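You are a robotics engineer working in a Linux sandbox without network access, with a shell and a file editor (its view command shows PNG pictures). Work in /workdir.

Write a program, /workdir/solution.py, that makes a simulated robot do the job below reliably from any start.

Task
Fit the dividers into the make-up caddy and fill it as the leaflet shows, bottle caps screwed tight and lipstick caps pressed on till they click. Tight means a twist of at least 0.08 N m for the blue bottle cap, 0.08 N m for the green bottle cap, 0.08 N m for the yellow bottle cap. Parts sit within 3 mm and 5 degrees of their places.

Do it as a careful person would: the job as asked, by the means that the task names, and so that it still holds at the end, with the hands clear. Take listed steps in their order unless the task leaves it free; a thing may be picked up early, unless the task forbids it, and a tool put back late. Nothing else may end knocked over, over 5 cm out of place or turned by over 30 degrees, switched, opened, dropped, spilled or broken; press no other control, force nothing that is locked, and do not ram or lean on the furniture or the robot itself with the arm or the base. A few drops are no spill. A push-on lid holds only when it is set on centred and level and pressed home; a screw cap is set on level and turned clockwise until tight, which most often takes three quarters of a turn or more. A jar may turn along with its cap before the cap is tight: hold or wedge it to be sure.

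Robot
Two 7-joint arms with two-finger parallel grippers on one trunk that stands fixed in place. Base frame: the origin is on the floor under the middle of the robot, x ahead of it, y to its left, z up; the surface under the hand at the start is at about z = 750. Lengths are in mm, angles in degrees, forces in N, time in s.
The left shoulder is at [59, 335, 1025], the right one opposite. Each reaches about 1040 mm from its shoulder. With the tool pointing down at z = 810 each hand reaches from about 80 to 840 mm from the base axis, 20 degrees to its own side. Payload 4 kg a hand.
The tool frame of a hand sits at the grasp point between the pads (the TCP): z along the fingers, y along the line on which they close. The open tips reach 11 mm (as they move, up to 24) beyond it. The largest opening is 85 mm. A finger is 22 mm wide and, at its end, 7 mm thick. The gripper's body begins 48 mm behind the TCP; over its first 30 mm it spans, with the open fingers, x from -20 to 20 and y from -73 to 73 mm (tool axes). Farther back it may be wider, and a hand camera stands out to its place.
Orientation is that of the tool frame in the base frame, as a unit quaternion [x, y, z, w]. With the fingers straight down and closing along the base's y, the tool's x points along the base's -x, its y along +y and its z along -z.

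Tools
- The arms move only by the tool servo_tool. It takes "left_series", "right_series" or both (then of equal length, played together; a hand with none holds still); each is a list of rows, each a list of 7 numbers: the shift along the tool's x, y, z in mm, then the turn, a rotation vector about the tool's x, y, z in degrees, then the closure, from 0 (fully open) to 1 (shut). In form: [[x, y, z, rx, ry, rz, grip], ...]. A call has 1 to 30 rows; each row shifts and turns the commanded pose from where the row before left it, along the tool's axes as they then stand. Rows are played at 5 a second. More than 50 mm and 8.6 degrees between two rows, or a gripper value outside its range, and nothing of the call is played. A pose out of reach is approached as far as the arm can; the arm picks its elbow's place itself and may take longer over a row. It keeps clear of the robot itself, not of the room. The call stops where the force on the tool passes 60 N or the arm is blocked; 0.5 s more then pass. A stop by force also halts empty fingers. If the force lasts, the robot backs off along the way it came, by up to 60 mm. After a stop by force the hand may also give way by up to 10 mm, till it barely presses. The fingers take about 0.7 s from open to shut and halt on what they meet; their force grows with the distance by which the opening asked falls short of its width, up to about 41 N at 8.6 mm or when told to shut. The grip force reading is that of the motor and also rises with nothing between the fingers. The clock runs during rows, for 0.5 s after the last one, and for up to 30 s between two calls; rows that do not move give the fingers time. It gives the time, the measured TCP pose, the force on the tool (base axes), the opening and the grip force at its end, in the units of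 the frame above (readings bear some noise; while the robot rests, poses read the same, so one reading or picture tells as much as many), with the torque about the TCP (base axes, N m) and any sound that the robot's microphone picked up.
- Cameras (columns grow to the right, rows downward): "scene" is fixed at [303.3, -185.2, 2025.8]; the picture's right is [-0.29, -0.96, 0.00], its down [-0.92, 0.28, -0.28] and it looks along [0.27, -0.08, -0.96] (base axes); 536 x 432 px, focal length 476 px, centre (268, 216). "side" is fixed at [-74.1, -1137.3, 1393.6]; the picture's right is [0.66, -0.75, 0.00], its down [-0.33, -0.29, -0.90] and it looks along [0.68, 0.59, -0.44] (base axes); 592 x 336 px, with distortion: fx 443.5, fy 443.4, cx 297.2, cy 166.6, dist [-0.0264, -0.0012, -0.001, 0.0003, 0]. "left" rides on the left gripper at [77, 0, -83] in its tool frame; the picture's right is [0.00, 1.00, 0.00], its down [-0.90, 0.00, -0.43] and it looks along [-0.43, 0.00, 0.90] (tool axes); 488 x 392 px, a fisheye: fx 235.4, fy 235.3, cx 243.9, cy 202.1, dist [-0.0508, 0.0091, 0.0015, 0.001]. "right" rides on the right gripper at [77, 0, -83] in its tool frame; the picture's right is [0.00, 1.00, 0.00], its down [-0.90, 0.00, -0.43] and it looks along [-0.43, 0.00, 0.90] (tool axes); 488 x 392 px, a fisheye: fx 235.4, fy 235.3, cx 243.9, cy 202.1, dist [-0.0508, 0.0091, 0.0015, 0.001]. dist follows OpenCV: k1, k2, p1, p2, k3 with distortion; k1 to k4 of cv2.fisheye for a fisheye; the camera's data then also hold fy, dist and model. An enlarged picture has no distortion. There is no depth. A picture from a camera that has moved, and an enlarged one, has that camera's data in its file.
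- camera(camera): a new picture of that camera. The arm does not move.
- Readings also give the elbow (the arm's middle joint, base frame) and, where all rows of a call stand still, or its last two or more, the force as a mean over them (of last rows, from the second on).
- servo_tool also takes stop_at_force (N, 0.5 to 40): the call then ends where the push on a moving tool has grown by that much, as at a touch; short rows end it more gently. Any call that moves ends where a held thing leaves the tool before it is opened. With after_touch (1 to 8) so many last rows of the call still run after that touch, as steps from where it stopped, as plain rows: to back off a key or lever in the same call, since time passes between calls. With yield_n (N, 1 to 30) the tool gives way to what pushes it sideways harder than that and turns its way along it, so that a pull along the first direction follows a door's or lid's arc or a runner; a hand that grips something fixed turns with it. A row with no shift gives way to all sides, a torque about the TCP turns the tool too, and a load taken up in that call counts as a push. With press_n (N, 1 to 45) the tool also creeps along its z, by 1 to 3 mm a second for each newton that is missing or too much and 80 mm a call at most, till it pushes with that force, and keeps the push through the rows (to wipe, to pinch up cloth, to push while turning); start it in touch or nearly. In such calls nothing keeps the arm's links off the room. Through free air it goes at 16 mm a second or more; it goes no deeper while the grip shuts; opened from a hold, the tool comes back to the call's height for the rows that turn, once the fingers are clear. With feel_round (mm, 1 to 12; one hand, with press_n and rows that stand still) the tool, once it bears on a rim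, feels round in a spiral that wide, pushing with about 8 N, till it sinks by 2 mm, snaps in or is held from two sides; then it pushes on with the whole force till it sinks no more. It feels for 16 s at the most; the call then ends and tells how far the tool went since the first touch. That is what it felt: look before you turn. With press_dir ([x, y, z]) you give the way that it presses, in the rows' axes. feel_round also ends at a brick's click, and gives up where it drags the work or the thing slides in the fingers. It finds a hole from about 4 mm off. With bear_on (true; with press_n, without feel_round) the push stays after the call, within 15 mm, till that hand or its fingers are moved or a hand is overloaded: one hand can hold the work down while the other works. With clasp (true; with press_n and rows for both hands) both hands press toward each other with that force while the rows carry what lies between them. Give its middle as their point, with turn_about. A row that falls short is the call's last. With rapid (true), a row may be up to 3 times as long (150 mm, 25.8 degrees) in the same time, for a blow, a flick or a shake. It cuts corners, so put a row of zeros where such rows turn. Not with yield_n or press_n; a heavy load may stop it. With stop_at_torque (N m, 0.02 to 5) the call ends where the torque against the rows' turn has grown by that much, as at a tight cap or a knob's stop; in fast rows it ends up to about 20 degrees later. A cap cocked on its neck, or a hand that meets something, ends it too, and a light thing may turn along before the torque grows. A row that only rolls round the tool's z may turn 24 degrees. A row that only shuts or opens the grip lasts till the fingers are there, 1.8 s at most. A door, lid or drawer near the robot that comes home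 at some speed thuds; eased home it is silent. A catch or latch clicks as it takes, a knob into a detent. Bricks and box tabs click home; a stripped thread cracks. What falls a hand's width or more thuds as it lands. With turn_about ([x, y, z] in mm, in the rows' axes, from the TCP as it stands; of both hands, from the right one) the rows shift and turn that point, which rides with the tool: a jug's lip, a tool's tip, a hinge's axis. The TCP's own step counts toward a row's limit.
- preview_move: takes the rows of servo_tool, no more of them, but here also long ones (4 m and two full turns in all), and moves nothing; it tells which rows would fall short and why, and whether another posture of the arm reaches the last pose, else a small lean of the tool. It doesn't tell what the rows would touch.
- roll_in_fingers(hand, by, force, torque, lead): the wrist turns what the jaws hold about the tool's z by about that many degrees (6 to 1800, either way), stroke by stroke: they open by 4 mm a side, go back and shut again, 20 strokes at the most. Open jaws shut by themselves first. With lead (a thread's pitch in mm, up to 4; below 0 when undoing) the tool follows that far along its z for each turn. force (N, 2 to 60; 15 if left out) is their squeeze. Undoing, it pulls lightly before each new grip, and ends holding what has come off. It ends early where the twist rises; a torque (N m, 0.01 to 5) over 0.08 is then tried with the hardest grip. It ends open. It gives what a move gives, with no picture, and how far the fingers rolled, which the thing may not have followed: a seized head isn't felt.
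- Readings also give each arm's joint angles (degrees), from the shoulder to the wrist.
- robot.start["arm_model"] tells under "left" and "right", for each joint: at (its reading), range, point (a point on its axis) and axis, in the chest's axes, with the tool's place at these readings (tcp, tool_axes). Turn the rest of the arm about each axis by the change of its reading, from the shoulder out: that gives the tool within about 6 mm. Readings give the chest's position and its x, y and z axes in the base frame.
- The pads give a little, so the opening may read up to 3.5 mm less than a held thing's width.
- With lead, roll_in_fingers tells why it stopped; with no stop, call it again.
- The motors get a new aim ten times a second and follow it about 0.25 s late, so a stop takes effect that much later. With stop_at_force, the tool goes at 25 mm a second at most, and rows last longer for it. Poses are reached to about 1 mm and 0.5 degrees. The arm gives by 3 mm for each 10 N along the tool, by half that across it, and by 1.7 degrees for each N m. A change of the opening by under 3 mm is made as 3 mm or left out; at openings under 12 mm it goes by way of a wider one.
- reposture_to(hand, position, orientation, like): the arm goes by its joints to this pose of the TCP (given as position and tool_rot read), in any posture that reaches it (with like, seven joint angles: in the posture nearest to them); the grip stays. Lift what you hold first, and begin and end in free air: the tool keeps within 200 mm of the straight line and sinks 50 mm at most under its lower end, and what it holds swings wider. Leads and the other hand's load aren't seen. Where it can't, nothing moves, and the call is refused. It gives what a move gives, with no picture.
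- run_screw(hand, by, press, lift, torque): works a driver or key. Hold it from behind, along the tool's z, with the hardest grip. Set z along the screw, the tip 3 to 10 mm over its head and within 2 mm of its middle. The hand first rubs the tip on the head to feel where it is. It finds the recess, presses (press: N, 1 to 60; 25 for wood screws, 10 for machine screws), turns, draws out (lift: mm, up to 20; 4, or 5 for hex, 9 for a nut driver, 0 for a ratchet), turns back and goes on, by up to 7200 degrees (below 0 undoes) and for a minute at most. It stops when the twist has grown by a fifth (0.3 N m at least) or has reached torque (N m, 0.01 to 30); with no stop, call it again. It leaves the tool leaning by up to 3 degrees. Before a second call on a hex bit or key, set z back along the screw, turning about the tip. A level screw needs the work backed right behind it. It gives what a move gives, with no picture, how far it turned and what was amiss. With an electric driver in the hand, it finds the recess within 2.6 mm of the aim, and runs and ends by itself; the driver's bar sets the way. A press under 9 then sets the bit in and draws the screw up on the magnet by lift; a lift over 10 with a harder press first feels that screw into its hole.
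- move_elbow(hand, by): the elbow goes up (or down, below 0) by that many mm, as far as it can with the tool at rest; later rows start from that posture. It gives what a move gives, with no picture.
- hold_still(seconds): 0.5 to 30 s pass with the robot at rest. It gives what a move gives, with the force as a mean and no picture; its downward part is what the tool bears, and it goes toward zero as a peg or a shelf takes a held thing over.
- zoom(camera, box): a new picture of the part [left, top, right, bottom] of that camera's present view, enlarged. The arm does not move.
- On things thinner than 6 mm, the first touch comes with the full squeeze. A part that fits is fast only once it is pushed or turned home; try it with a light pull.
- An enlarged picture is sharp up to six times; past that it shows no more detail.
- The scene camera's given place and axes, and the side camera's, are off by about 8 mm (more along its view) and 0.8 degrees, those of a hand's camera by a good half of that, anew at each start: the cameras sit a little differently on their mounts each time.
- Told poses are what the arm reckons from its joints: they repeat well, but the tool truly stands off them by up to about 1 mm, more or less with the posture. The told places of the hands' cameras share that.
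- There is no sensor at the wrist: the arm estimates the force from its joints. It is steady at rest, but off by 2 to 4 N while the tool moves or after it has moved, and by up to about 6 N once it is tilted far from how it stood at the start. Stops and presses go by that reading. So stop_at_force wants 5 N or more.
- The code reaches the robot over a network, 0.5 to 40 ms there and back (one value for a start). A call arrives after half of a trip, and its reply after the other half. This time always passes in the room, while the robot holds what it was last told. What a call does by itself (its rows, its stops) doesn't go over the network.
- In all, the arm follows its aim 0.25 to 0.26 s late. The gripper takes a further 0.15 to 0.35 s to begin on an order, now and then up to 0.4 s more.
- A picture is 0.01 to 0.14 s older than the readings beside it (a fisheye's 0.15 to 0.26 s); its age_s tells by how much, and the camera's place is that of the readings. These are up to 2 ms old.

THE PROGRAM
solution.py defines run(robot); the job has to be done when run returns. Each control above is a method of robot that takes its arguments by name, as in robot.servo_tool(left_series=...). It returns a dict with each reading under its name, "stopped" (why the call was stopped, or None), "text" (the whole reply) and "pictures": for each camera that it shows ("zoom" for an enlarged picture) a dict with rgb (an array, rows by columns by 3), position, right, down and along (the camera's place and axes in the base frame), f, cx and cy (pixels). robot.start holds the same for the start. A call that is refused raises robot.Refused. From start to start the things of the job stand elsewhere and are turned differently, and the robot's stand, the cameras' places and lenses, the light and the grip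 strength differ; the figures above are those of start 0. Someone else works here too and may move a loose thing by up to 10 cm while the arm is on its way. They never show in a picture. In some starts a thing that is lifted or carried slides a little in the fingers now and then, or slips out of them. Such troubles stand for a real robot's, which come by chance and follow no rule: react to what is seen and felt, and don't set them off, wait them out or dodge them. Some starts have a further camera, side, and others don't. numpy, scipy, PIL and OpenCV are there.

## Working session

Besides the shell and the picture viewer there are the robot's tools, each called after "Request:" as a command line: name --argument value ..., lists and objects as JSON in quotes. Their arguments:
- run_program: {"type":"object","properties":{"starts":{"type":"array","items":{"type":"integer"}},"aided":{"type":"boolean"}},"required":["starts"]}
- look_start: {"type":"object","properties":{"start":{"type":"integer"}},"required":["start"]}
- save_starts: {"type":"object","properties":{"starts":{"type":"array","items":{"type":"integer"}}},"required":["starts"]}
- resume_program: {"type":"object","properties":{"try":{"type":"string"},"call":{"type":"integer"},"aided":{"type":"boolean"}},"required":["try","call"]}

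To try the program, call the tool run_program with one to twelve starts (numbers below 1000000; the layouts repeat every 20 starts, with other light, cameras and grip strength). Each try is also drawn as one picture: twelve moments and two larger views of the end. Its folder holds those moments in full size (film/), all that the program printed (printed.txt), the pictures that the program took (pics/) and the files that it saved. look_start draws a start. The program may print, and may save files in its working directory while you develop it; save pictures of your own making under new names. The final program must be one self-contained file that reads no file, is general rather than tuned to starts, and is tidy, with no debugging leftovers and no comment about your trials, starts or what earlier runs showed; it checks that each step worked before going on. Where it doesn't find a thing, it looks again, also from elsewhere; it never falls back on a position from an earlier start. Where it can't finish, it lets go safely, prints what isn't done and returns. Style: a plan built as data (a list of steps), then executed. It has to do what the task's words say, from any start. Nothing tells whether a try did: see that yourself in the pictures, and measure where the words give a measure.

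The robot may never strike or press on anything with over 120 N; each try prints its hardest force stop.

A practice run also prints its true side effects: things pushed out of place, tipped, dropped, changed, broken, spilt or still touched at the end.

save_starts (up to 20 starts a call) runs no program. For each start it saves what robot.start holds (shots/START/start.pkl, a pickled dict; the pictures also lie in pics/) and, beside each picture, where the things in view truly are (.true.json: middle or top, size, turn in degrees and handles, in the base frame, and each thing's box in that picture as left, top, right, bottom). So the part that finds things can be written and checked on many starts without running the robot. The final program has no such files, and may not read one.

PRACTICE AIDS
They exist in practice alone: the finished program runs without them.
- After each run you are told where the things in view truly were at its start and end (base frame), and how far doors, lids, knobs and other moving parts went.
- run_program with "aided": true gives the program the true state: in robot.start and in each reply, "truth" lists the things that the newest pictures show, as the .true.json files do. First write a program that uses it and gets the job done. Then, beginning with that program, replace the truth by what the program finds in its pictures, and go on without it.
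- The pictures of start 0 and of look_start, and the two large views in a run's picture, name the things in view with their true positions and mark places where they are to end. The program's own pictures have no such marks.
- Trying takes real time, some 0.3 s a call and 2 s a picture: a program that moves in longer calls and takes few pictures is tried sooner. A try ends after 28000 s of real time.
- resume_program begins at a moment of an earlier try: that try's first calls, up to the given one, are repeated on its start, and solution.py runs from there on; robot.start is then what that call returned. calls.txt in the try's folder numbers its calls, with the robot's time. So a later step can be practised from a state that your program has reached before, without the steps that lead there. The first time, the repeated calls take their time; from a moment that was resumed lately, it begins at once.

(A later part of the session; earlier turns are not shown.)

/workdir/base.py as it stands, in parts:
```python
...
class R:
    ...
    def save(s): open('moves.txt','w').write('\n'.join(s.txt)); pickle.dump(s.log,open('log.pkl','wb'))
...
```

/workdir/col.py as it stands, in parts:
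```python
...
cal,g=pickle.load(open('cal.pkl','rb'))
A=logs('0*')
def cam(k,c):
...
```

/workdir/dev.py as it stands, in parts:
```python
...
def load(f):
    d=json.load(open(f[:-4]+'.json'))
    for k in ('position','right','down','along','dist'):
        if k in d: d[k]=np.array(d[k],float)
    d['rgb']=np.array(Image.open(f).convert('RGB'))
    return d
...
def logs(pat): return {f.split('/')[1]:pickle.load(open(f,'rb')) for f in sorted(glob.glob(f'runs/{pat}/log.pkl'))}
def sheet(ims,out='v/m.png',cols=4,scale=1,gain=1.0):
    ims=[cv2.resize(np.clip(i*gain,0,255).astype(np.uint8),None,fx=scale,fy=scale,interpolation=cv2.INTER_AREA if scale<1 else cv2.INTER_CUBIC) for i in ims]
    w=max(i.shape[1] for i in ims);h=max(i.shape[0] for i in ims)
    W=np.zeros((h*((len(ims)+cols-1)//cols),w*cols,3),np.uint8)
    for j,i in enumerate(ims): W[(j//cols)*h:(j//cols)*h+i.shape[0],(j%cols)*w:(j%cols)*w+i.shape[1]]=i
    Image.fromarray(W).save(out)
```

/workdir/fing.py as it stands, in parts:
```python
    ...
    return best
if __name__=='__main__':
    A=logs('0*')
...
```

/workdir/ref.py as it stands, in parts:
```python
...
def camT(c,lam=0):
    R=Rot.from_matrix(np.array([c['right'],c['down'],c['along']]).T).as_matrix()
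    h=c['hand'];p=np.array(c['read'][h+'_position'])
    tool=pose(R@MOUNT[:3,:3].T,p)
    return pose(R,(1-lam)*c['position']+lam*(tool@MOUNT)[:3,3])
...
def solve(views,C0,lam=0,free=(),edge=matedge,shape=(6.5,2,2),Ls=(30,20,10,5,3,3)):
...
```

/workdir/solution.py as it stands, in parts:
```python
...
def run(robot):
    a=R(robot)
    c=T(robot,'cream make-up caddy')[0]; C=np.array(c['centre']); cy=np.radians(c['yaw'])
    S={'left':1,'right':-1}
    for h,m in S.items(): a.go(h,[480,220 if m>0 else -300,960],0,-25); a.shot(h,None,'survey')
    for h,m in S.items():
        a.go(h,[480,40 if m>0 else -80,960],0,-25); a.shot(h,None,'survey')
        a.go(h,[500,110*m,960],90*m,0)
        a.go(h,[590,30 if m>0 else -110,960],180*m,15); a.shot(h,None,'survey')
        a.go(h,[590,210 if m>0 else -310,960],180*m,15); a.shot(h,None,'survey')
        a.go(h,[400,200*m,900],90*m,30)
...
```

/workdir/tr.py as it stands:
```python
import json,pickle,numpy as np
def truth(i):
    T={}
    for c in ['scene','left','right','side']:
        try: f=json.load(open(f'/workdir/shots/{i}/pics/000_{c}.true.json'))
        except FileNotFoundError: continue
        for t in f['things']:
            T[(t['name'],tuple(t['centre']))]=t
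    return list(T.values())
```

View /workdir/v/s.png

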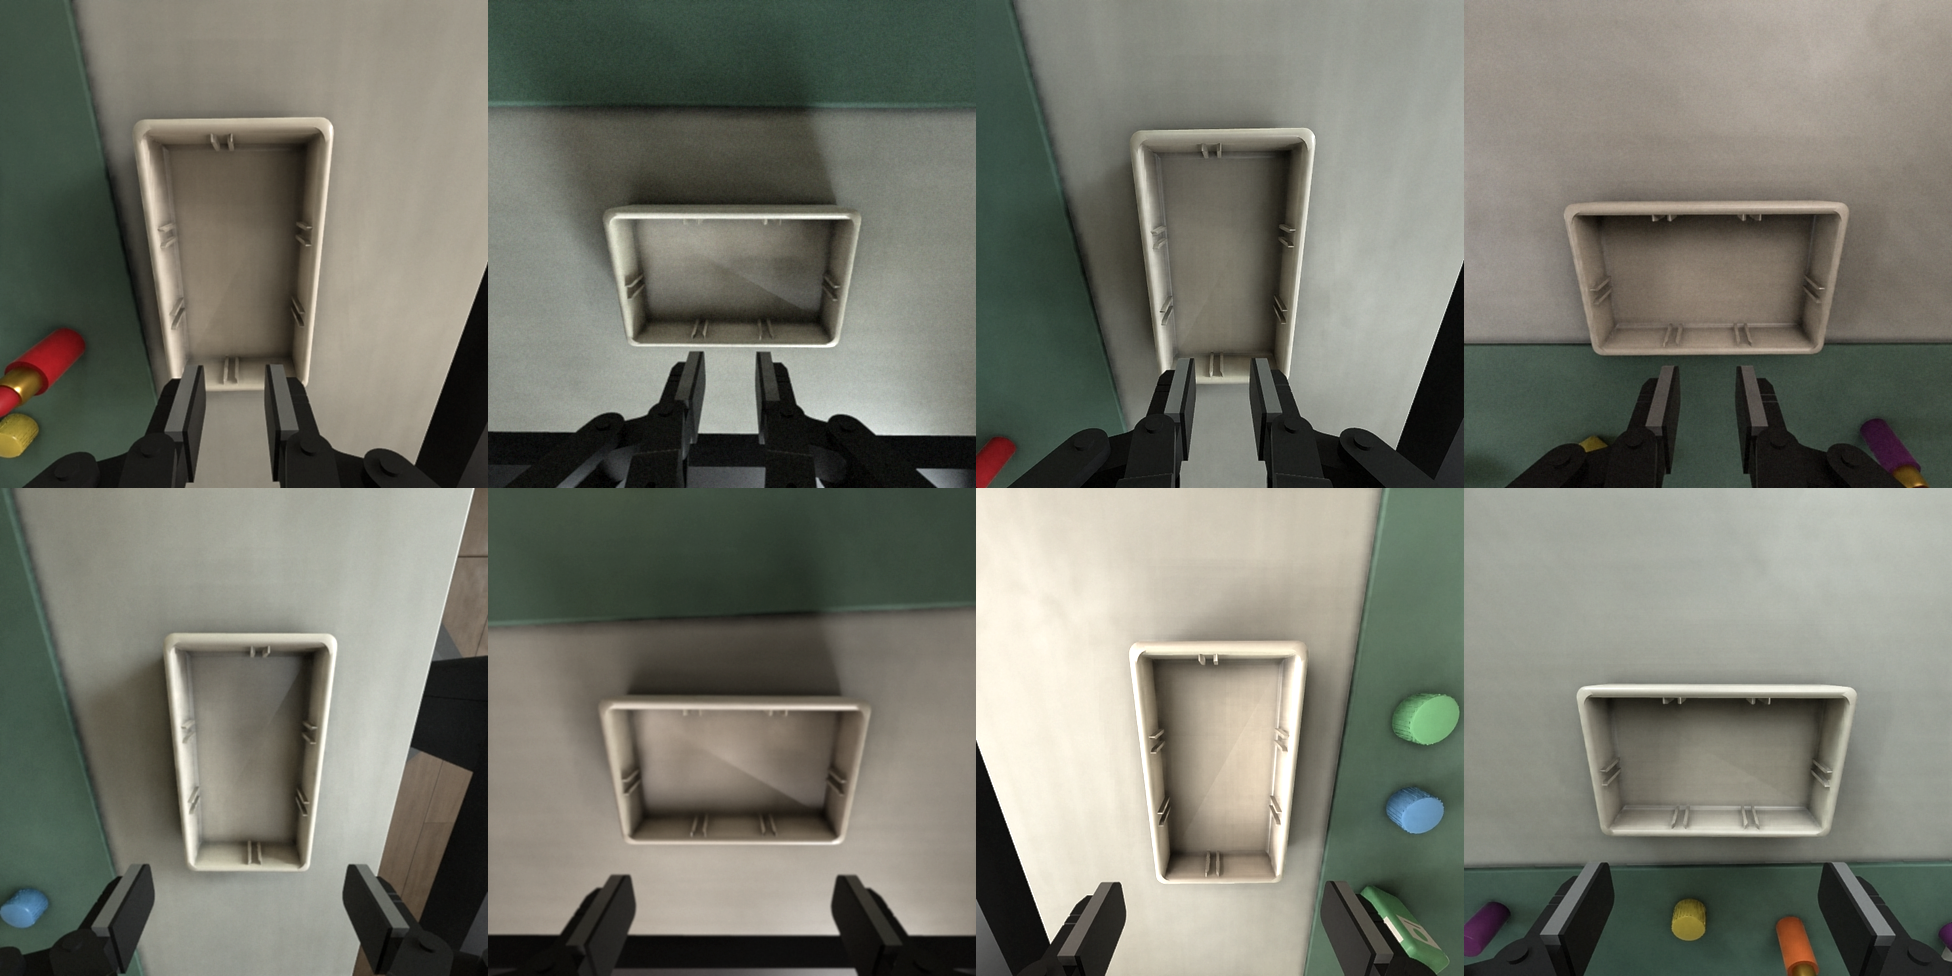

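```bash
cd /workdir && sed -i "s/^A=logs('0\*')/A={**logs('009*'),**logs('011*')}/" col.py && python3 col.py && python3 -c "
from PIL import Image
Image.open('v/s.png').resize((700,700),Image.LANCZOS).save('v/s.png')"
```

```text
009_start11 [122. 113. 100.] [120. 116. 104.]
009_start15 [129. 134. 126.] [125. 124. 116.]
009_start2 [121. 124. 117.] [112. 113. 110.]
011_start10 [122. 116. 106.] [136. 133. 124.]
011_start12 [135. 138. 133.] [142. 144. 136.]
011_start13 [131. 119. 107.] [142. 135. 124.]
011_start21 [148. 146. 132.] [185. 180. 166.]
011_start5 [126. 129. 121.] [144. 141. 130.]
011_start7 [137. 136. 121.] [97. 97. 85.]
011_start8 [131. 127. 111.] [123. 118. 102.]
pink 90 H [-22. -14.  -9.  -3.   0.] S [0.22 0.24 0.28 0.31 0.35] V [0.59 0.73 0.83 0.98 1.17]
wood 91 H [27. 28. 30. 33. 79.] S [0.16 0.39 0.49 0.54 0.56] V [0.44 0.52 0.61 0.72 0.9 ]
red 140 H [-4. -4. -2.  0. 27.] S [0.69 0.73 0.76 0.8  0.82] V [0.36 0.5  0.72 1.   1.19]
gold 98 H [  6.  24.  39.  42. 298.] S [0.46 0.59 0.71 0.78 0.86] V [0.4  0.47 0.63 0.93 1.22]
purple 126 H [288. 292. 299. 306. 311.] S [0.42 0.52 0.55 0.58 0.6 ] V [0.21 0.34 0.49 0.73 0.83]
green 154 H [116. 129. 137. 147. 152.] S [0.14 0.32 0.35 0.37 0.41] V [0.45 0.64 0.87 1.08 1.39]
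yellow 167 H [46. 47. 49. 51. 55.] S [0.26 0.5  0.6  0.63 0.69] V [0.55 0.82 1.03 1.29 1.77]
cream 93 H [-156.  -32.   35.   57.  127.] S [0.01 0.02 0.05 0.09 0.13] V [0.61 0.78 0.99 1.28 1.51]
mat 78 H [ 24. 115. 154. 165. 195.] S [0.03 0.11 0.21 0.23 0.26] V [0.23 0.34 0.52 0.79 1.26]
blue 144 H [207. 210. 212. 214. 215.] S [0.23 0.48 0.51 0.55 0.57] V [0.62 0.77 1.01 1.32 1.64]
orange 137 H [17. 18. 18. 19. 20.] S [0.68 0.7  0.74 0.77 0.83] V [0.58 0.71 1.04 1.31 1.53]
```

View /workdir/v/s.png

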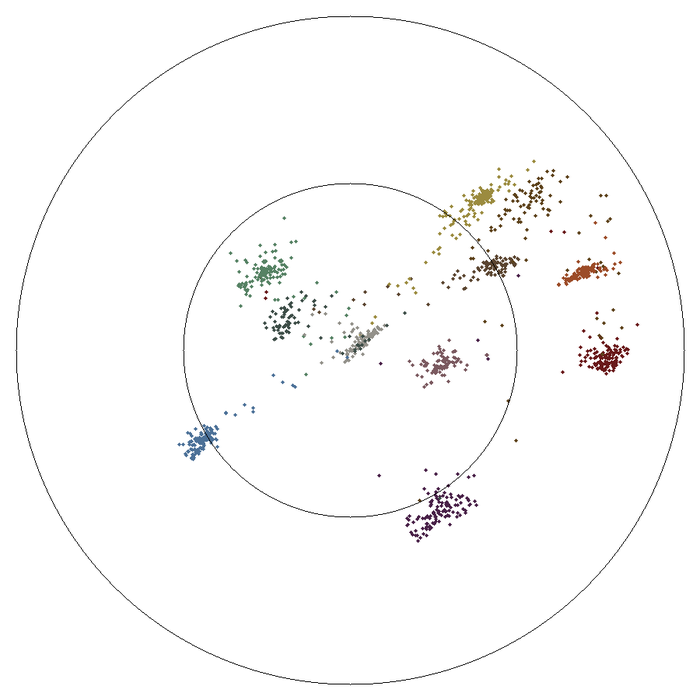

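```bash
mkdir -p /workdir/src && cd /workdir && cat > src/a_geometry.py <<'E'
"""Fit out and fill the make-up caddy with a two-armed robot.

The hand cameras are calibrated on the robot's own fingers. Things are found by colour and
measured by fitting their outlines in several pictures. PLAN lists the steps; each is carried
out, checked with the cameras and, if need be, tried again. Units: mm, degrees, N, N m.
"""
import itertools
from collections import namedtuple

import cv2
import numpy as np
from scipy.ndimage import gaussian_filter1d
from scipy.spatial.transform import Rotation

DESK_Z, MAT_Z = 750.0, 756.0
UP = np.array([0.0, 0.0, 1.0])


# ------------------------------------------------------------------ poses (4 x 4 matrices)

def pose_of(rotation=np.eye(3), position=(0, 0, 0)):
    pose = np.eye(4)
    pose[:3, :3], pose[:3, 3] = rotation, position
    return pose


def shift(x=0.0, y=0.0, z=0.0):
    return pose_of(position=(x, y, z))


def turn(x=0.0, y=0.0, z=0.0):
    return pose_of(Rotation.from_rotvec([x, y, z], degrees=True).as_matrix())


def inverse(pose):
    return pose_of(pose[:3, :3].T, -pose[:3, :3].T @ pose[:3, 3])


def carry(pose, points):
    return np.asarray(points, float) @ pose[:3, :3].T + pose[:3, 3]


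def rotation_vector(pose):
    return Rotation.from_matrix(pose[:3, :3]).as_rotvec(degrees=True)


def unit(vectors):
    return vectors / (np.linalg.norm(vectors, axis=-1, keepdims=True) + 1e-12)


def heading(vector):
    return np.degrees(np.arctan2(vector[1], vector[0]))


def level(angle):
    return np.array([np.cos(np.radians(angle)), np.sin(np.radians(angle)), 0.0])


def angle_between(a, b):
    return np.degrees(np.arccos(np.clip(unit(a) @ unit(b), -1, 1)))


def wrap(angle, period=360):
    return (angle + period / 2) % period - period / 2


# ------------------------------------------------------------------ shapes

class Solid:
    """A convex piece of one colour: a block with rounded corners and edges, or a cylinder."""

    FACES = unit(np.array([level(a) for a in range(0, 360, 45)] + [UP, -UP]))
    SPACING = 2.0

    def __init__(self, colour, size, heights, corner=0.0, fillet=0.0, at=(0, 0), clear_above=-np.inf):
        if np.isscalar(size):
            size, corner = (size, size), size / 2
        self.colour, self.clear_above = colour, clear_above
        arc = np.linspace(0, np.pi / 2, 9 if corner else 2)
        bend = np.linspace(0, np.pi / 2, 4 if fillet else 1)
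        corner = max(corner, fillet)
        points = []
        for sx, sy, b in itertools.product((1, -1), (1, -1), bend):
            radius, rise = corner - fillet * (1 - np.cos(b)), fillet * (1 - np.sin(b))
            x = at[0] + sx * (size[0] / 2 - corner + radius * np.cos(arc))
            y = at[1] + sy * (size[1] / 2 - corner + radius * np.sin(arc))
            for z in (heights[0] + rise, heights[1] - rise):
                points.append(np.c_[x, y, np.full(len(arc), z)])
        self.points = np.unique(np.vstack(points).round(4), axis=0)
        self.middle = np.array([at[0], at[1], np.mean(heights)])
        self.half, self.corner = np.array([*size, heights[1] - heights[0]]) / 2, corner
        self.limits = (self.points @ self.FACES.T).max(0)

    def outline(self, eye):
        """Points along the silhouette as seen from eye, and its outward normals there."""
        rays = self.points - eye
        ahead = unit(self.middle - eye)
        across = unit(np.cross(ahead, np.eye(3)[np.argmin(abs(ahead))]))
        flat = rays @ np.c_[across, np.cross(ahead, across)] / np.maximum(rays @ ahead, 1)[:, None]
        ring = self.points[cv2.convexHull(flat.astype(np.float32), returnPoints=False).ravel()]
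        sides = np.roll(ring, -1, 0) - ring
        normals = np.cross(sides, unit(ring - eye))
        lengths = np.linalg.norm(normals, axis=1)
        normals = unit(normals) * np.sign(np.sum(normals * (ring - self.middle), 1))[:, None]
        ends = np.cumsum(lengths)
        marks = np.arange(self.SPACING / 2, ends[-1], self.SPACING)
        k = np.searchsorted(ends, marks)
        points = ring[k] + sides[k] * (1 - (ends[k] - marks) / lengths[k])[:, None]
        clear = points[:, 2] > self.clear_above
        return points[clear], normals[k][clear]

    def crosses(self, eye, points, reach=1.0):
        """Whether the rays from eye meet this piece within reach times the way to the points."""
        rate = (points - eye) @ self.FACES.T
        when = (self.limits - self.FACES @ eye) / np.where(abs(rate) < 1e-9, 1e-9, rate)
        enter = np.where(rate <= -1e-9, when, 0).max(1)
        return enter < np.where(rate > -1e-9, when, reach).min(1).clip(max=reach)

    def distance(self, points):
        """Distance of points from the surface, below zero inside."""
        beyond = abs(points - self.middle) - self.half
        flat = beyond[:, :2] + self.corner
        side = np.linalg.norm(flat.clip(0), axis=1) + flat.max(1).clip(max=0) - self.corner
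        both = np.c_[side, beyond[:, 2]]
        return np.linalg.norm(both.clip(0), axis=1) + both.max(1).clip(max=0)


class FingerEdges:
    """Straight edges of the open gripper that its camera sees against the desk (tool frame)."""

    colour = "black"
    # from, to, outward, number of samples; the other finger is the mirror image
    EDGES = [((6, 42.66, 11), (-6, 42.66, 11), (0, -1, 0), 10),
             ((-11, 42.66, 5), (-11, 42.66, -24.5), (0, -1, 0), 16),
             ((-11, 43.66, -26.47), (-11, 46.16, -26.47), (0, 0, -1), 4),
             ((9.82, 44.16, 9.17), (9.82, 47.66, 9.17), (0, 0, 1), 4),
             ((10.01, 8.9, -48.45), (10.01, 16, -48.45), (0, 0, 1), 8),
             ((10.01, 1.98, -50.05), (10.01, 6.72, -48.77), (0, 0, 1), 6)]
    FINE_EDGES = [((11, 44.25, 5), (11, 44.25, -24.5), (0, 1, 0), 12),
                  ((11, 44.96, -26.47), (11, 48.16, -26.47), (0, 0, 1), 4)]

    def __init__(self, fine):
        rows = [np.array([point, np.subtract(b, a), out]) * [1, side, 1]
                for side in (1, -1) for a, b, out, n in self.EDGES + self.FINE_EDGES * fine
                for point in np.linspace(a, b, n)]
        self.points, self.along, self.outward = np.array(rows).transpose(1, 0, 2)

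    def outline(self, eye):
        normals = unit(np.cross(self.along, self.points - eye))
        return self.points, normals * np.sign(np.sum(normals * self.outward, 1))[:, None]


def fingertip(opening):
    """How far the fingertips reach beyond the TCP."""
    return np.sqrt(57.49 ** 2 - (37 - (85.4 - opening) / 2) ** 2) - 33


def hand_solids(opening):
    """The gripper, its camera and the wrist in the tool frame; the camera comes last."""
    tip, inner = fingertip(opening), opening / 2
    solids = [Solid("black", (40, 76), (-80, -48.5)), Solid("black", 92, (-310, -80)),
              Solid("black", (28, 50), (-125, -80), at=(-44, 0))]
    for side in (1, -1):
        solids += [Solid("black", (22, 7), (tip - 5.5, tip), at=(0, side * (inner + 3.5))),
                   Solid("black", (22, 13), (tip - 37.5, tip - 5.5), at=(0, side * (inner + 6.5))),
                   Solid("black", (36, 30), (tip - 60, tip - 37.5), at=(0, side * (inner + 15))),
                   Solid("black", (40, 34), (-100, tip - 60), at=(0, side * (max(inner, 20) + 17)))]
    return solids + [Solid("black", (62, 46), (-190, -75), at=(76, 0))]


def solids_of(kind, colour):
    """The pieces of a thing. Its origin is the middle of its foot."""
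    if kind == "caddy":
        wall = dict(heights=(0, 38), fillet=2, clear_above=35.5)
        return ([Solid(colour, (128, 5), at=(0, y), **wall) for y in (-39.5, 39.5)]
                + [Solid(colour, (5, 74), at=(x, 0), **wall) for x in (-66.5, 66.5)])
    return {"rack": lambda: [Solid(colour, (140, 62), (0, 22), fillet=1)],
            "long divider": lambda: [Solid(colour, (127, 4), (0, 36), fillet=0.5)],
            "short divider": lambda: [Solid(colour, (73, 4), (0, 36), fillet=0.5)],
            "bottle": lambda: [Solid(colour, (33, 33), (0, 62), corner=4, fillet=4),
                               Solid(colour, 14.5, (62, 73))],
            "bottle cap": lambda: [Solid(colour, 26, (0, 20), fillet=1)],
            "lipstick": lambda: [Solid(colour, 23, (0, 40), fillet=1), Solid("gold", 18, (40, 56)),
                                 Solid(colour, 12.5, (56, 70), fillet=5)],
            "lipstick cap": lambda: [Solid(colour, 23, (0, 35), fillet=1)]}[kind]()


class Thing:
    """A thing of the job and what is known of it."""

    def __init__(self, kind, colour, solids=None):
        self.kind, self.colour = kind, colour
        self.solids = solids or solids_of(kind, colour)
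        points = np.vstack([solid.points for solid in self.solids])
        self.size = np.ptp(points, axis=0)
        self.middle = np.array([0, 0, self.size[2] / 2])
        self.pose = None

    def __str__(self):
        return f"{self.colour} {self.kind}"

    @property
    def centre(self):
        return carry(self.pose, self.middle)

    @property
    def tilt(self):
        return angle_between(self.pose[:3, 2], UP)

    def placed(self):
        return [(solid, self.pose) for solid in self.solids]

    def lowest(self, pose):
        return min(carry(pose, solid.points)[:, 2].min() for solid in self.solids)
E
cat > src/b_vision.py <<'E'


# ------------------------------------------------------------------ pictures

# hue and saturation, with the desk taken as white
COLOURS = {"pink": (-9, 0.28), "wood": (30, 0.5), "red": (-2, 0.76), "gold": (39, 0.72),
           "purple": (299, 0.55), "green": (137, 0.35), "yellow": (49, 0.6), "cream": (35, 0.04),
           "mat": (158, 0.22), "blue": (212, 0.51), "orange": (18, 0.74)}
CAMERA_MOUNT = shift(77, 0, -83) @ turn(y=-25.5) @ turn(z=90)


def chroma(hue, saturation):
    """Colour as a point in a plane, where the warm-cool axis of the light counts for less."""
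    angle = np.radians(hue - 35)
    return np.stack([0.6 * saturation * np.cos(angle), saturation * np.sin(angle)], -1)


def likeness(rgb, colour):
    """From 0 to 1: how surely these white-balanced pixels have that colour."""
    hsv = cv2.cvtColor(np.ascontiguousarray(rgb, np.float32).clip(0), cv2.COLOR_RGB2HSV)
    seen = chroma(hsv[..., 0], hsv[..., 1])
    away = {name: np.linalg.norm(seen - chroma(*c).astype(np.float32), axis=-1) for name, c in COLOURS.items()}
    own = away.pop(colour)
    lead = np.minimum(np.min(list(away.values()), 0), 0.22) - own
    return np.clip(0.5 + lead / 0.06, 0, 1) * np.clip(hsv[..., 2] / 0.06 - 1.5, 0, 1)


def camera_pose(picture):
    axes = np.array([picture["right"], picture["down"], picture["along"]]).T
    return pose_of(Rotation.from_matrix(axes).as_matrix(), picture["position"])


def pixels_of(lens, points):
    """Where points, given in a camera's frame, appear in its picture."""
    if lens.get("model") != "fisheye":
        flat = points[..., :2] / np.maximum(points[..., 2:], 1e-3)
    else:
        angle = np.arctan2(np.linalg.norm(points[..., :2], axis=-1), points[..., 2]).clip(max=1.5)
        bent = angle * (1 + sum(k * angle ** (2 * i + 2) for i, k in enumerate(lens["dist"])))
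        flat = unit(points[..., :2]) * bent[..., None]
    return flat * [lens["f"], lens.get("fy", lens["f"])] + [lens["cx"], lens["cy"]]


class View:
    """A white-balanced picture, its camera's pose and the pieces of the robot that may be in it."""

    def __init__(self, picture, pose, white, robot_solids=()):
        self.lens, self.pose, self.robot_solids = picture, pose, list(robot_solids)
        self.rgb = cv2.GaussianBlur(picture["rgb"].astype(np.float32) / np.float32(white), (0, 0), 0.6)
        self.eye, self.wide, self.maps = pose[:3, 3], picture.get("model") == "fisheye", {}

    def pixels(self, points):
        return pixels_of(self.lens, carry(inverse(self.pose), points))

    def sample(self, image, points):
        """Values of an image of this view at a two-dimensional array of points in the room."""
        at = (self.pixels(points) - 0.5).clip(-9, 9999).astype(np.float32)
        return cv2.remap(image, at[..., 0], at[..., 1], cv2.INTER_LINEAR, borderMode=cv2.BORDER_REPLICATE)

    def colour_map(self, colour):
        if colour not in self.maps:
            self.maps[colour] = likeness(self.rgb, colour).astype(np.float32)
        return self.maps[colour]

    def shows(self, points, solids=()):
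        """Which points lie in the picture, with neither the robot nor these pieces in front."""
        at = self.pixels(points)
        seen = np.all((at > 4) & (at < np.array(self.rgb.shape[1::-1]) - 4), 1)
        if self.wide:
            seen &= np.linalg.norm(at - [self.lens["cx"], self.lens["cy"]], axis=1) < self.lens["f"]
        for solid, pose in self.robot_solids + list(solids):
            back = inverse(pose)
            seen[seen] = ~solid.crosses(carry(back, self.eye), carry(back, points[seen]), 0.995)
        return seen

    def grain(self, points):
        """The size of a pixel at these points."""
        return np.linalg.norm(points - self.eye, axis=-1) / self.lens["f"]

    def edges(self, points, normals, reach, colour):
        """How far out along each normal a piece of that colour ends; NaN where no edge is seen."""
        step = 0.5 * self.grain(points).mean()
        margin = 4 if self.wide else 6
        count = max(int(reach / step), 4) + margin
        offsets = np.arange(-count, count + 1) * step
        lines = points[:, None] + offsets[:, None] * normals[:, None]
        beside = np.cross(normals, unit(points - self.eye))[:, None] * step * 2
        spread = (0,) if self.wide else (-1.5, 0, 1.5)
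        rgb = np.mean([self.sample(self.rgb, lines + k * beside) for k in spread], 0)
        slope = gaussian_filter1d(rgb, 1.5, axis=1, order=1)[:, margin:-margin]
        smooth = gaussian_filter1d(rgb, 1.5, axis=1)
        if colour == "black":
            strength = slope.mean(2)
        elif colour == "cream":
            strength = -slope.mean(2) * (likeness(smooth, colour)[:, :-2 * margin] > 0.3)
        else:
            like = likeness(smooth, colour)
            strength = np.linalg.norm(slope, axis=2) * (like[:, :-2 * margin] - like[:, 2 * margin:] > 0.4)
        offsets = offsets[margin:-margin]
        best = np.argmax(strength * (1 - 0.5 * (offsets / offsets[-1]) ** 2), 1)
        inner = best.clip(1, len(offsets) - 2)
        before, peak, after = (strength[np.arange(len(best)), inner + k] for k in (-1, 0, 1))
        fine = np.clip(0.5 * (before - after) / np.minimum(before - 2 * peak + after, -1e-9), -1, 1)
        return np.where((peak > 0.007) & (inner == best), offsets[inner] + fine * step, np.nan)


# ------------------------------------------------------------------ fitting outlines

# A thing, its expected pose, and how far (x, y, z in mm, then degrees) it may be off in a frame.
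Guess = namedtuple("Guess", "thing pose frame spread")
Match = namedtuple("Match", "pose score")


def resting(thing, pose=None, spread=(10, 10, 3, 3, 3, 15)):
    pose = thing.pose if pose is None else pose
    return Guess(thing, pose, shift(*carry(pose, thing.middle)), spread)


def visible_outline(view, solid, pose, others):
    """The part of a piece's silhouette that stands out in a view, in the base frame."""
    points, normals = solid.outline(carry(inverse(pose), view.eye))
    points, normals = carry(pose, points), normals @ pose[:3, :3].T
    others = [(other, place) for other, place in others if other is not solid]
    beside = points + normals * 0.8
    keep = view.shows(points, others) & view.shows(beside)
    for other, place in others:
        if other.colour == solid.colour:
            back = inverse(place)
            keep &= ~other.crosses(carry(back, view.eye), carry(back, beside), 9)
    return points[keep], normals[keep]


def fit(guesses, views, others=(), reaches=(6, 3, 1.5, 1), slack=0.5):
    """Move the guessed things till their outlines lie on the edges in all views.

    Each view but the first may be out of place by about slack. A match's score is the share of
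    the outline that an edge confirms."""
    things = 6 * len(guesses)
    spread = np.concatenate([g.spread for g in guesses] + [
        [slack if k else 0.01] * 3 + [0.3] for k in range(len(views))])
    state = np.zeros(len(spread))
    for reach in (*reaches, reaches[-1]):
        parts = state[:things].reshape(-1, 6)
        poses = [g.frame @ shift(*x[:3]) @ turn(*x[3:]) @ inverse(g.frame) @ g.pose for g, x in zip(guesses, parts)]
        placed = [(s, pose) for g, pose in zip(guesses, poses) for s in g.thing.solids if isinstance(s, Solid)]
        rows, gaps, grains, tally = [np.zeros((0, len(state)))], [[]], [[]], np.zeros((len(guesses), 2))
        for (i, guess), (k, view) in itertools.product(enumerate(guesses), enumerate(views)):
            at = things + 4 * k
            seen = shift(*state[at:at + 3]) @ poses[i]
            around = [(s, shift(*state[at:at + 3]) @ pose) for s, pose in placed + list(others)]
            axes, pivot = guess.frame[:3, :3], carry(guess.frame, parts[i][:3])
            for solid in guess.thing.solids:
                points, normals = visible_outline(view, solid, seen, around)
                if len(points) < 3:
                    continue
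                grain = view.grain(points)
                gap = view.edges(points, normals, reach, solid.colour) - state[at + 3] * grain
                tally[i] += np.sum(abs(gap) < 0.4 + 0.6 * grain), len(gap)
                row = np.zeros((len(gap), len(state)))
                row[:, 6 * i:6 * i + 3] = normals @ axes
                row[:, 6 * i + 3:6 * i + 6] = np.radians(np.cross(points - pivot, normals)) @ axes
                row[:, at:at + 3], row[:, at + 3] = normals, grain
                found = np.isfinite(gap)
                rows.append(row[found]), gaps.append(gap[found]), grains.append(grain[found])
        rows, gaps, grains = np.vstack(rows), np.concatenate(gaps), np.concatenate(grains)
        noise = np.maximum(0.7 * grains, reach / 4)
        change = np.zeros(len(state))
        for _ in range(5):
            weighted = rows.T / (noise ** 2 + (gaps - rows @ change) ** 2) / 2
            change = np.linalg.solve(weighted @ rows + np.diag(spread ** -2.0), weighted @ gaps - state / spread ** 2)
        state += change
    return [Match(g.frame @ shift(*x[:3]) @ turn(*x[3:]) @ inverse(g.frame) @ g.pose, hits / max(total, 20))
            for g, x, (hits, total) in zip(guesses, state[:things].reshape(-1, 6), tally)]


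def calibrate(picture):
    """From a close-up of the open fingers over the desk: the camera's true pose in the tool
    frame with its score, and the desk's colour."""
    white = np.median(picture["rgb"][20:200, 150:340].reshape(-1, 3), 0)
    view = View(picture, CAMERA_MOUNT, white)
    coarse, fine = (Thing("fingers", "black", [FingerEdges(f)]) for f in (False, True))
    spread, matches = (4, 4, 8, 0.6, 0.6, 0.6), []
    for depth in (0, -8, 8):
        start = CAMERA_MOUNT @ shift(z=depth) @ inverse(CAMERA_MOUNT)
        rough, = fit([Guess(coarse, start, CAMERA_MOUNT, spread)], [view], reaches=(11, 7, 4, 2, 1))
        matches += fit([Guess(fine, rough.pose, CAMERA_MOUNT, spread)], [view], reaches=(0.8, 0.5, 0.3))
    best = max(matches, key=lambda match: match.score)
    return Match(inverse(best.pose) @ CAMERA_MOUNT, best.score), white
E
cat > mk.sh <<'E'
#!/bin/bash
# mk.sh [dev tail]: build main.py from src/, and solution.py from it
cd /workdir && cat src/[a-z]_*.py > main.py && cat main.py $1 > solution.py
E
chmod +x mk.sh && cat src/[a-z]_*.py > main.py && cat > t1.py <<'E'
import time,pickle,numpy as np
from dev import logs
from main import *
import ref
np.set_printoptions(precision=2,suppress=True,linewidth=170)
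cal,g=pickle.load(open('cal.pkl','rb'))
print(abs(ref.MOUNT-CAMERA_MOUNT).max())
out={}
for k,L in {**logs('009*'),**logs('011*')}.items():
    for c in L:
        if c['tag']=='finger' and c['read'][c['hand']+'_grip_width']>80:
            t=time.time();m,w=calibrate(c);d=inverse(CAMERA_MOUNT)@m.pose
            x=np.r_[d[:3,3],rotation_vector(d)];out[k,c['hand']]=(m.pose,w)
            print(k,c['hand'],round(m.score,2),x,x-cal[k,c['hand']][:6],round(time.time()-t,1))
pickle.dump(out,open('cal2.pkl','wb'))
E
python3 t1.py
```

```text
2.220446049250313e-16
009_start11 left 1.0 [ 2.7  -0.89 -3.94  0.01  0.12 -0.  ] [ 0.05  0.04  0.    0.02 -0.02  0.02] 0.1
009_start11 right 1.0 [ 3.11  0.15 10.81  0.02  0.33  0.52] [-0.02  0.01 -0.01  0.01  0.01  0.  ] 0.1
009_start15 left 0.98 [  3.97   1.66 -11.24  -0.43  -0.33  -0.34] [ 0.05  0.07  0.01  0.03 -0.02  0.01] 0.1
009_start15 right 1.0 [-0.54 -0.42 -3.56 -0.78  0.14  0.18] [-0.02  0.02  0.01  0.01  0.01 -0.  ] 0.1
009_start2 left 1.0 [-0.37  3.2   0.84  0.18 -0.39  0.24] [ 0.03  0.    0.01 -0.   -0.01  0.01] 0.1
009_start2 right 1.0 [-0.55 -2.27 -5.31 -0.15 -0.72 -0.03] [-0.06  0.02  0.    0.01  0.02 -0.02] 0.1
011_start10 left 0.98 [ 1.15 -0.79  3.7  -0.12 -0.03  0.02] [ 0.05  0.05  0.    0.03 -0.02  0.01] 0.1
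011_start10 right 1.0 [ 5.33  4.63  3.03 -0.17 -0.05 -0.08] [-0.02 -0.03  0.01 -0.02  0.01 -0.01] 0.1
011_start12 left 1.0 [-6.01 -2.03 -1.43 -0.05  0.32  0.08] [ 0.06 -0.03  0.02 -0.02 -0.02  0.01] 0.1
011_start12 right 1.0 [-1.46  0.99 -8.44 -0.43 -0.32 -0.02] [ 0.01  0.02 -0.    0.01 -0.01 -0.  ] 0.1
011_start13 left 1.0 [ 1.96 -0.17  2.63  0.32 -0.05 -0.25] [ 0.05  0.08 -0.01  0.05 -0.02  0.01] 0.1
011_start13 right 1.0 [-1.22 -1.33 -3.23 -0.35  0.39 -0.15] [ 0.04  0.12 -0.02  0.07 -0.01  0.01] 0.1
011_start21 left 1.0 [ 7.56 -3.07  5.68  0.    0.08 -0.23] [-0.06  0.03  0.    0.01  0.02 -0.01] 0.1
011_start21 right 1.0 [-1.76 -4.23 -3.3   0.14  0.15  0.3 ] [ 0.02 -0.    0.01 -0.01 -0.01  0.01] 0.1
011_start5 left 1.0 [-0.78  1.05 -0.94  0.04 -0.47  0.06] [ 0.02  0.02  0.01  0.01 -0.01  0.01] 0.1
011_start5 right 1.0 [-8.21 -0.82 -1.3  -0.13 -0.18 -0.46] [ 0.04  0.04 -0.01  0.02 -0.02  0.01] 0.1
011_start7 left 1.0 [ 4.02  1.82 -1.09 -0.    0.22  0.01] [ 0.03  0.06  0.    0.04 -0.01  0.01] 0.1
011_start7 right 1.0 [0.18 5.64 0.02 0.31 0.15 0.05] [-0.01  0.03  0.01  0.02  0.01 -0.  ] 0.1
011_start8 left 1.0 [-2.16 -0.23  2.57  0.24 -0.36  0.59] [ 0.02  0.07 -0.01  0.05 -0.01  0.01] 0.1
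011_start8 right 1.0 [ 3.49 -1.39  0.07 -0.01  0.2   0.04] [-0.01  0.02 -0.01  0.01  0.   -0.  ] 0.1
```

```bash
cd /workdir && cat > src/c_search.py <<'E'


# ------------------------------------------------------------------ searching the desk

class Mat:
    """The rectangle of the mat."""

    def __init__(self, corners):
        (x, y), size, angle = cv2.minAreaRect(np.float32(corners))
        if abs(wrap(angle, 180)) > 45:
            size, angle = size[::-1], angle + 90
        self.pose, self.half = shift(x, y, MAT_Z) @ turn(z=wrap(angle, 180)), np.array(size) / 2

    def overhang(self, points):
        """How far points lie beyond the far or side edges, where the furnishings stand."""
        local = carry(inverse(self.pose), points)
        beyond = np.maximum(local[..., 0] - self.half[0], abs(local[..., 1]) - self.half[1])
        return np.minimum(beyond, local[..., 0] + self.half[0]).clip(0)

    def margin(self, point):
        """How far a point lies inside the edge, below zero off the mat."""
        return np.min(self.half - abs(carry(inverse(self.pose), point)[:2]))

    def support(self, point):
        return MAT_Z if self.margin(point) > 0 else DESK_Z


class Survey:
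    """Several wide views laid over each other in level slices above the desk."""

    CELL = 3.0
    GRID = np.stack(np.meshgrid(np.arange(240, 960, CELL), np.arange(-600, 552, CELL), indexing="ij"), -1)
    HEIGHTS = np.array([755.0, 765.0, 775.0, 785.0, 795.0, 808.0, 821.0])

    def __init__(self, views):
        self.views, self.slices, self.votes = views, {}, {}

    def overlay(self, images, z):
        """The mean of one image a view in the plane at z; near and steep views count most."""
        if z not in self.slices:
            points = np.dstack([self.GRID, np.full(self.GRID.shape[:2], z)])
            self.slices[z] = []
            for view in self.views:
                coarse = points[1::3, 1::3]
                away = np.linalg.norm(coarse - view.eye, axis=2)
                weight = view.shows(coarse.reshape(-1, 3)).reshape(away.shape) * (200 / away) ** 3
                at = (view.pixels(points) - 0.5).clip(-9, 9999).astype(np.float32)
                self.slices[z].append((at, cv2.resize(weight.astype(np.float32), points.shape[1::-1])))
        total = sum(cv2.remap(image, at, None, cv2.INTER_LINEAR) * weight
                    for image, (at, weight) in zip(images, self.slices[z]))
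        return total / (0.01 + sum(weight for _, weight in self.slices[z]))

    def vote(self, colour, z):
        if (colour, z) not in self.votes:
            self.votes[colour, z] = self.overlay([view.colour_map(colour) for view in self.views], z)
        return self.votes[colour, z]

    def mat(self):
        mask = cv2.morphologyEx(np.uint8(self.vote("mat", self.HEIGHTS[0]) > 0.45), cv2.MORPH_OPEN, np.ones((5, 5)))
        count, labels, stats, _ = cv2.connectedComponentsWithStats(mask)
        if count < 2 or stats[1:, 4].max() * self.CELL ** 2 < 50000:
            return None
        return Mat(self.GRID[labels == 1 + np.argmax(stats[1:, 4])])

    def patch(self, thing, z):
        """Points of the slice at z round the origin, far enough out to hold the thing."""
        count = int(np.linalg.norm(thing.size) / 2 / self.CELL) + 4
        x, y = np.mgrid[-count:count + 1, -count:count + 1] * self.CELL
        return np.dstack([x, y, np.full(x.shape, z)])

    def peaks(self, scores, poses, count, least):
        """The poses at the best few places of a stack of score maps."""
        best, which, found = np.max(scores, 0), np.argmax(scores, 0), []
        while len(found) < count and best.max() > least:
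            cell = np.unravel_index(np.argmax(best), best.shape)
            found.append(shift(*self.GRID[cell]) @ poses[which[cell]])
            best[np.linalg.norm(self.GRID - self.GRID[cell], axis=2) < 30] = least
        return found

    def blobs(self, thing, attitude, foot, yaws):
        """Likely poses of a thing in one attitude: its colour fills the inside, but not a shell."""
        rest = attitude @ shift(*-thing.middle)
        rest = shift(z=foot - thing.lowest(rest)) @ rest
        poses, scores = [turn(z=yaw) @ rest for yaw in yaws], []
        for pose in poses:
            score, volume = np.zeros(self.GRID.shape[:2], np.float32), 1e-6
            for z in self.HEIGHTS:
                patch = self.patch(thing, z)
                local = carry(inverse(pose), patch.reshape(-1, 3))
                depth = np.min([s.distance(local) for s in thing.solids if s.colour == thing.colour], 0)
                inside, shell = depth < 0, (depth > 4) & (depth < 9) & (z > foot)
                volume += inside.sum()
                for mask, power, gain in ((inside, 1, 1.0), (shell, 3, -0.8)):
                    if mask.any():
                        kernel = np.float32(gain * mask).reshape(patch.shape[:2])
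                        score += cv2.filter2D(self.vote(thing.colour, z) ** power, -1, kernel)
            scores.append(score / np.float32(volume))
        return self.peaks(scores, poses, 4, 0.05)

    def rims(self, caddy):
        """Likely poses of the caddy: its rim is a rectangle of thin bright lines."""
        ridges = []
        for view in self.views:
            light = np.log(view.rgb.min(2) + 0.1)
            ridges.append(np.tanh(8 * (light - cv2.GaussianBlur(light, (0, 0), 3))))
        poses, scores = [], []
        for foot in (DESK_Z, MAT_Z):
            ridge, patch = self.overlay(ridges, foot + 36), self.patch(caddy, foot + 30)
            for yaw in range(0, 180, 3):
                poses.append(shift(z=foot) @ turn(z=yaw))
                local = carry(inverse(poses[-1]), patch.reshape(-1, 3))
                walls = [np.float32(s.distance(local) < 0).reshape(patch.shape[:2]) for s in caddy.solids]
                sides = [cv2.filter2D(ridge, -1, wall / wall.sum()) for wall in walls]
                scores.append(np.mean(sides, 0) + np.min(sides, 0))
        return self.peaks(scores, poses, 3, 0.05)

    def candidates(self, thing):
        if thing.kind == "caddy":
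            return self.rims(thing)
        if thing.kind == "rack":
            return self.blobs(thing, np.eye(4), MAT_Z, range(0, 180, 6))
        if "divider" in thing.kind:
            return (self.blobs(thing, np.eye(4), MAT_Z + 6, range(0, 180, 4))
                    + self.blobs(thing, turn(x=90), DESK_Z + 3, range(0, 180, 10)))
        upright = self.blobs(thing, np.eye(4), MAT_Z - 2, range(0, 90, 15) if thing.kind == "bottle" else [0])
        return upright + self.blobs(thing, turn(x=90), DESK_Z + 2, range(0, 180 if "cap" in thing.kind else 360, 15))

    def find(self, thing, known):
        """The best match for a thing that is not inside one of the known things, or None."""
        others = [piece for other in known for piece in other.placed()]
        matches = []
        for pose in self.candidates(thing):
            centre = carry(pose, thing.middle)
            views = sorted((v for v in self.views if v.shows(centre[None])[0]), key=lambda v: v.grain(centre))[:5]
            if len(views) < 2:
                continue
            near = [(s, place) for s, place in others if np.linalg.norm(place[:3, 3] - centre) < 150]
            tilt = 1 if thing.kind in ("caddy", "rack") else 12
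            match, = fit([resting(thing, pose, (8, 8, 4, tilt, tilt, 15))], views, near, (8, 6, 4, 3, 2))
            centre = carry(match.pose, thing.middle)[None]
            if all(s.distance(carry(inverse(place), centre))[0] > 4 for s, place in near if s.colour == thing.colour):
                matches.append(match)
        return max(matches, key=lambda match: match.score, default=None)
E
cat src/[a-z]_*.py > main.py && cat > t2.py <<'E'
import time,pickle,sys,numpy as np
from dev import logs
from main import *
from tr import truth
np.set_printoptions(precision=1,suppress=True,linewidth=170)
cal=pickle.load(open('cal2.pkl','rb'))
def view(k,c):
    m,w=cal[k,c['hand']];tool=camera_pose(c)@inverse(CAMERA_MOUNT)
    return View(c,tool@m,w,[(s,tool) for s in hand_solids(c['read'][c['hand']+'_grip_width'])[:-1]])
def tname(t): return {'caddy':'cream make-up caddy','bottle':t.colour+' lotion bottle','long divider':'long pink divider','short divider':'short pink divider'}.get(t.kind,str(t))
def things():
    return [Thing('caddy','cream'),Thing('rack','wood'),Thing('long divider','pink'),Thing('short divider','pink'),Thing('short divider','pink')]+[Thing(k,c) for c in('blue','green','yellow') for k in('bottle','bottle cap')]+[Thing(k,c) for c in('red','orange','purple') for k in('lipstick','lipstick cap')]
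if __name__=='__main__':
  for k,L in {**logs('009*'),**logs('011*')}.items():
    if len(sys.argv)>1 and k.split('start')[1] not in sys.argv[1:]: continue
    t0=time.time();S=Survey([view(k,c) for c in L if c['tag']=='survey']);T=truth(int(k.split('start')[1])%20)
    m=S.mat();print(k,'mat',m.pose[:2,3],m.half*2,round(heading(m.pose[:3,0]),1));known=[]
    for t in things():
        r=S.find(t,known)
        if r is None: print('  ',t,'NONE');continue
        t.pose=r.pose;known.append(t)
        tt=[x for x in T if x['name']==tname(t)]
        if not tt: print('  ',t,round(r.score,2),t.centre,t.pose[2,3].round(1));continue
        x=min(tt,key=lambda x:np.linalg.norm(t.centre-x['centre']));e=t.centre-x['centre']
        ye=wrap(heading(t.pose[:3,0])-x['yaw'],90) if t.kind in('bottle','caddy') or 'div' in t.kind else 0
        if np.linalg.norm(e)>2 or r.score<.65 or abs(t.tilt-x['tilt'])>3 or abs(ye)>3 or '-v' in sys.argv: print('  ',t,round(r.score,2),e,'tilt',round(t.tilt,1),x['tilt'],'yaw',round(ye,1))
    print('  time',round(time.time()-t0,1))
E
python3 t2.py 15 -v
```

```text
009_start15 mat [630.  -88.5] [318. 699.] 0.0
   cream caddy 0.96 [-0.4 -1.4  0.4] tilt 0.4 0 yaw -0.4
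   wood rack 0.53 [705.8 156.3 763.3] 752.4
   pink long divider 0.88 [-0.6  0.1 -0.2] tilt 0.2 0 yaw -0.3
   pink short divider 0.92 [0.6 0.1 0.4] tilt 0.5 0 yaw -0.5
   pink short divider 0.87 [-1.   0.1  0.1] tilt 1.1 0 yaw -0.2
   blue bottle 0.85 [ 0.2 -0.   0.6] tilt 0.7 0 yaw 0.4
   blue bottle cap 0.92 [ 0.1 -1.1  0.3] tilt 2.4 0 yaw 0
   green bottle 0.46 [-14.7  -9.5  19.1] tilt 3.2 90 yaw 5.0
   green bottle cap 0.84 [-0.4 -0.5 -0.8] tilt 5.1 0 yaw 0
   yellow bottle 0.72 [ 0.3 -0.4  1.2] tilt 0.6 0 yaw -0.2
   yellow bottle cap 0.95 [ 0.1 -0.2  0. ] tilt 2.0 0 yaw 0
   red lipstick 0.66 [-0.2 -0.1 -0.2] tilt 0.9 0 yaw 0
   red lipstick cap 0.74 [ 0.8 -0.5  1.1] tilt 1.8 0 yaw 0
   orange lipstick 0.77 [-0.1 -0.7 -0.2] tilt 0.7 0 yaw 0
   orange lipstick cap 0.79 [ 0.1 -0.7  1.4] tilt 0.6 0 yaw 0
   purple lipstick 0.67 [-0.2 -0.7 -0.8] tilt 90.4 90 yaw 0
   purple lipstick cap 0.9 [ 0.2 -0.7  0.4] tilt 1.3 0 yaw 0
  time 53.6
```

```bash
cd /workdir && cat > draw.py <<'E'
from main import *
from dev import sheet
def overlay(view,things,poses=None,scale=1,gain=150,others=(),crop=None):
    im=np.clip(view.rgb*gain,0,255).astype(np.uint8)
    im=cv2.resize(im,None,fx=scale,fy=scale,interpolation=cv2.INTER_CUBIC)
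    poses=poses or [t.pose for t in things]
    placed=[(s,p) for t,p in zip(things,poses) for s in t.solids]+list(others)
    for t,p in zip(things,poses):
        for s in t.solids:
            P,N=visible_outline(view,s,p,placed)
            if len(P)<3: continue
            g=view.edges(P,N,1,s.colour);ok=abs(g)<.4+.6*view.grain(P)
            for u,o in zip(view.pixels(P)*scale,ok): cv2.circle(im,(int(u[0]*16-8),int(u[1]*16-8)),14,(0,255,255) if o else (255,0,255),-1,cv2.LINE_AA,4)
    if crop is not None:
        u=view.pixels(crop[0][None])[0]*scale;r=crop[1]
        im=cv2.getRectSubPix(im,(2*r,2*r),(float(u[0]),float(u[1])))
    return im
E
cat > t3.py <<'E'
from t2 import *
from draw import *
import cProfile,pstats
k='009_start15';L=logs(k)[k]
S=Survey([view(k,c) for c in L if c['tag']=='survey'])
t=Thing('bottle','green')
cProfile.run('C=S.candidates(t)','v/prof');pstats.Stats('v/prof').sort_stats('tottime').print_stats(6)
for p in C:
    c=carry(p,t.middle)
    views=sorted((v for v in S.views if v.shows(c[None])[0]), key=lambda v: v.grain(c))[:5]
    m,=fit([resting(t,p,(8,8,4,12,12,15))],views,(),(8,6,4,3,2));print(c,p[:3,2],carry(m.pose,t.middle),m.pose[:3,2],m.score,len(views))
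    if abs(p[2,2])<.5 and c[0]>800 and t.pose is None: t.pose=m.pose;V=views
r=Thing('rack','wood');r.pose=S.find(r,[]).pose
ims=[overlay(v,[t],scale=5,crop=(t.centre,200)) for v in V[:4]]
V=sorted(S.views,key=lambda v:v.grain(r.centre))
ims+=[overlay(v,[r],scale=2.5,crop=(r.centre,200)) for v in V[:4]]
sheet(ims,cols=4)
E
python3 t3.py | grep -v '^$'
```

```text
Thu Dec 24 06:56:31 2026    v/prof
         61920 function calls in 4.119 seconds
   Ordered by: internal time
   List reduced from 111 to 6 due to restriction <6>
   ncalls  tottime  percall  cumtime  percall filename:lineno(function)
      254    1.373    0.005    1.373    0.005 {filter2D}
     4262    0.852    0.000    0.852    0.000 {method 'reduce' of 'numpy.ufunc' objects}
      616    0.219    0.000    0.530    0.001 /workdir/main.py:112(crosses)
        2    0.215    0.108    4.118    2.059 /workdir/main.py:482(blobs)
      112    0.178    0.002    0.709    0.006 /workdir/main.py:247(pixels_of)
[ 825.  -339.   790.5] [0. 0. 1.] [ 829.3 -340.5  785.1] [-0.   0.1  1. ] 0.4588477366255144 5
[558.  147.  790.5] [0. 0. 1.] [563.9 146.5 793.1] [0.1 0.  1. ] 0.17303370786516853 5
[ 861.  -207.   790.5] [0. 0. 1.] [ 861.8 -208.7  783.6] [ 0.1 -0.   1. ] 0.1282051282051282 5
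[ 801.  -321.   790.5] [0. 0. 1.] [ 819.2 -328.7  784.2] [-0.3  0.4  0.8] 0.41148325358851673 5
[ 828.  -339.   768.5] [-0.9  0.5  0. ] [ 835.9 -347.2  763.9] [-0.7  0.7  0.2] 0.4444444444444444 5
[ 852.  -357.   768.5] [ 0.9 -0.5  0. ] [ 844.5 -359.   765.6] [ 0.6 -0.8  0. ] 0.4260485651214128 5
[555.  144.  768.5] [-0.5 -0.9  0. ] [561.6 144.3 770.7] [-0.6 -0.7 -0.2] 0.07584830339321358 5
[573.  168.  768.5] [0.7 0.7 0. ] [572.2 169.4 767.3] [0.7 0.7 0.2] 0.15384615384615385 5
```

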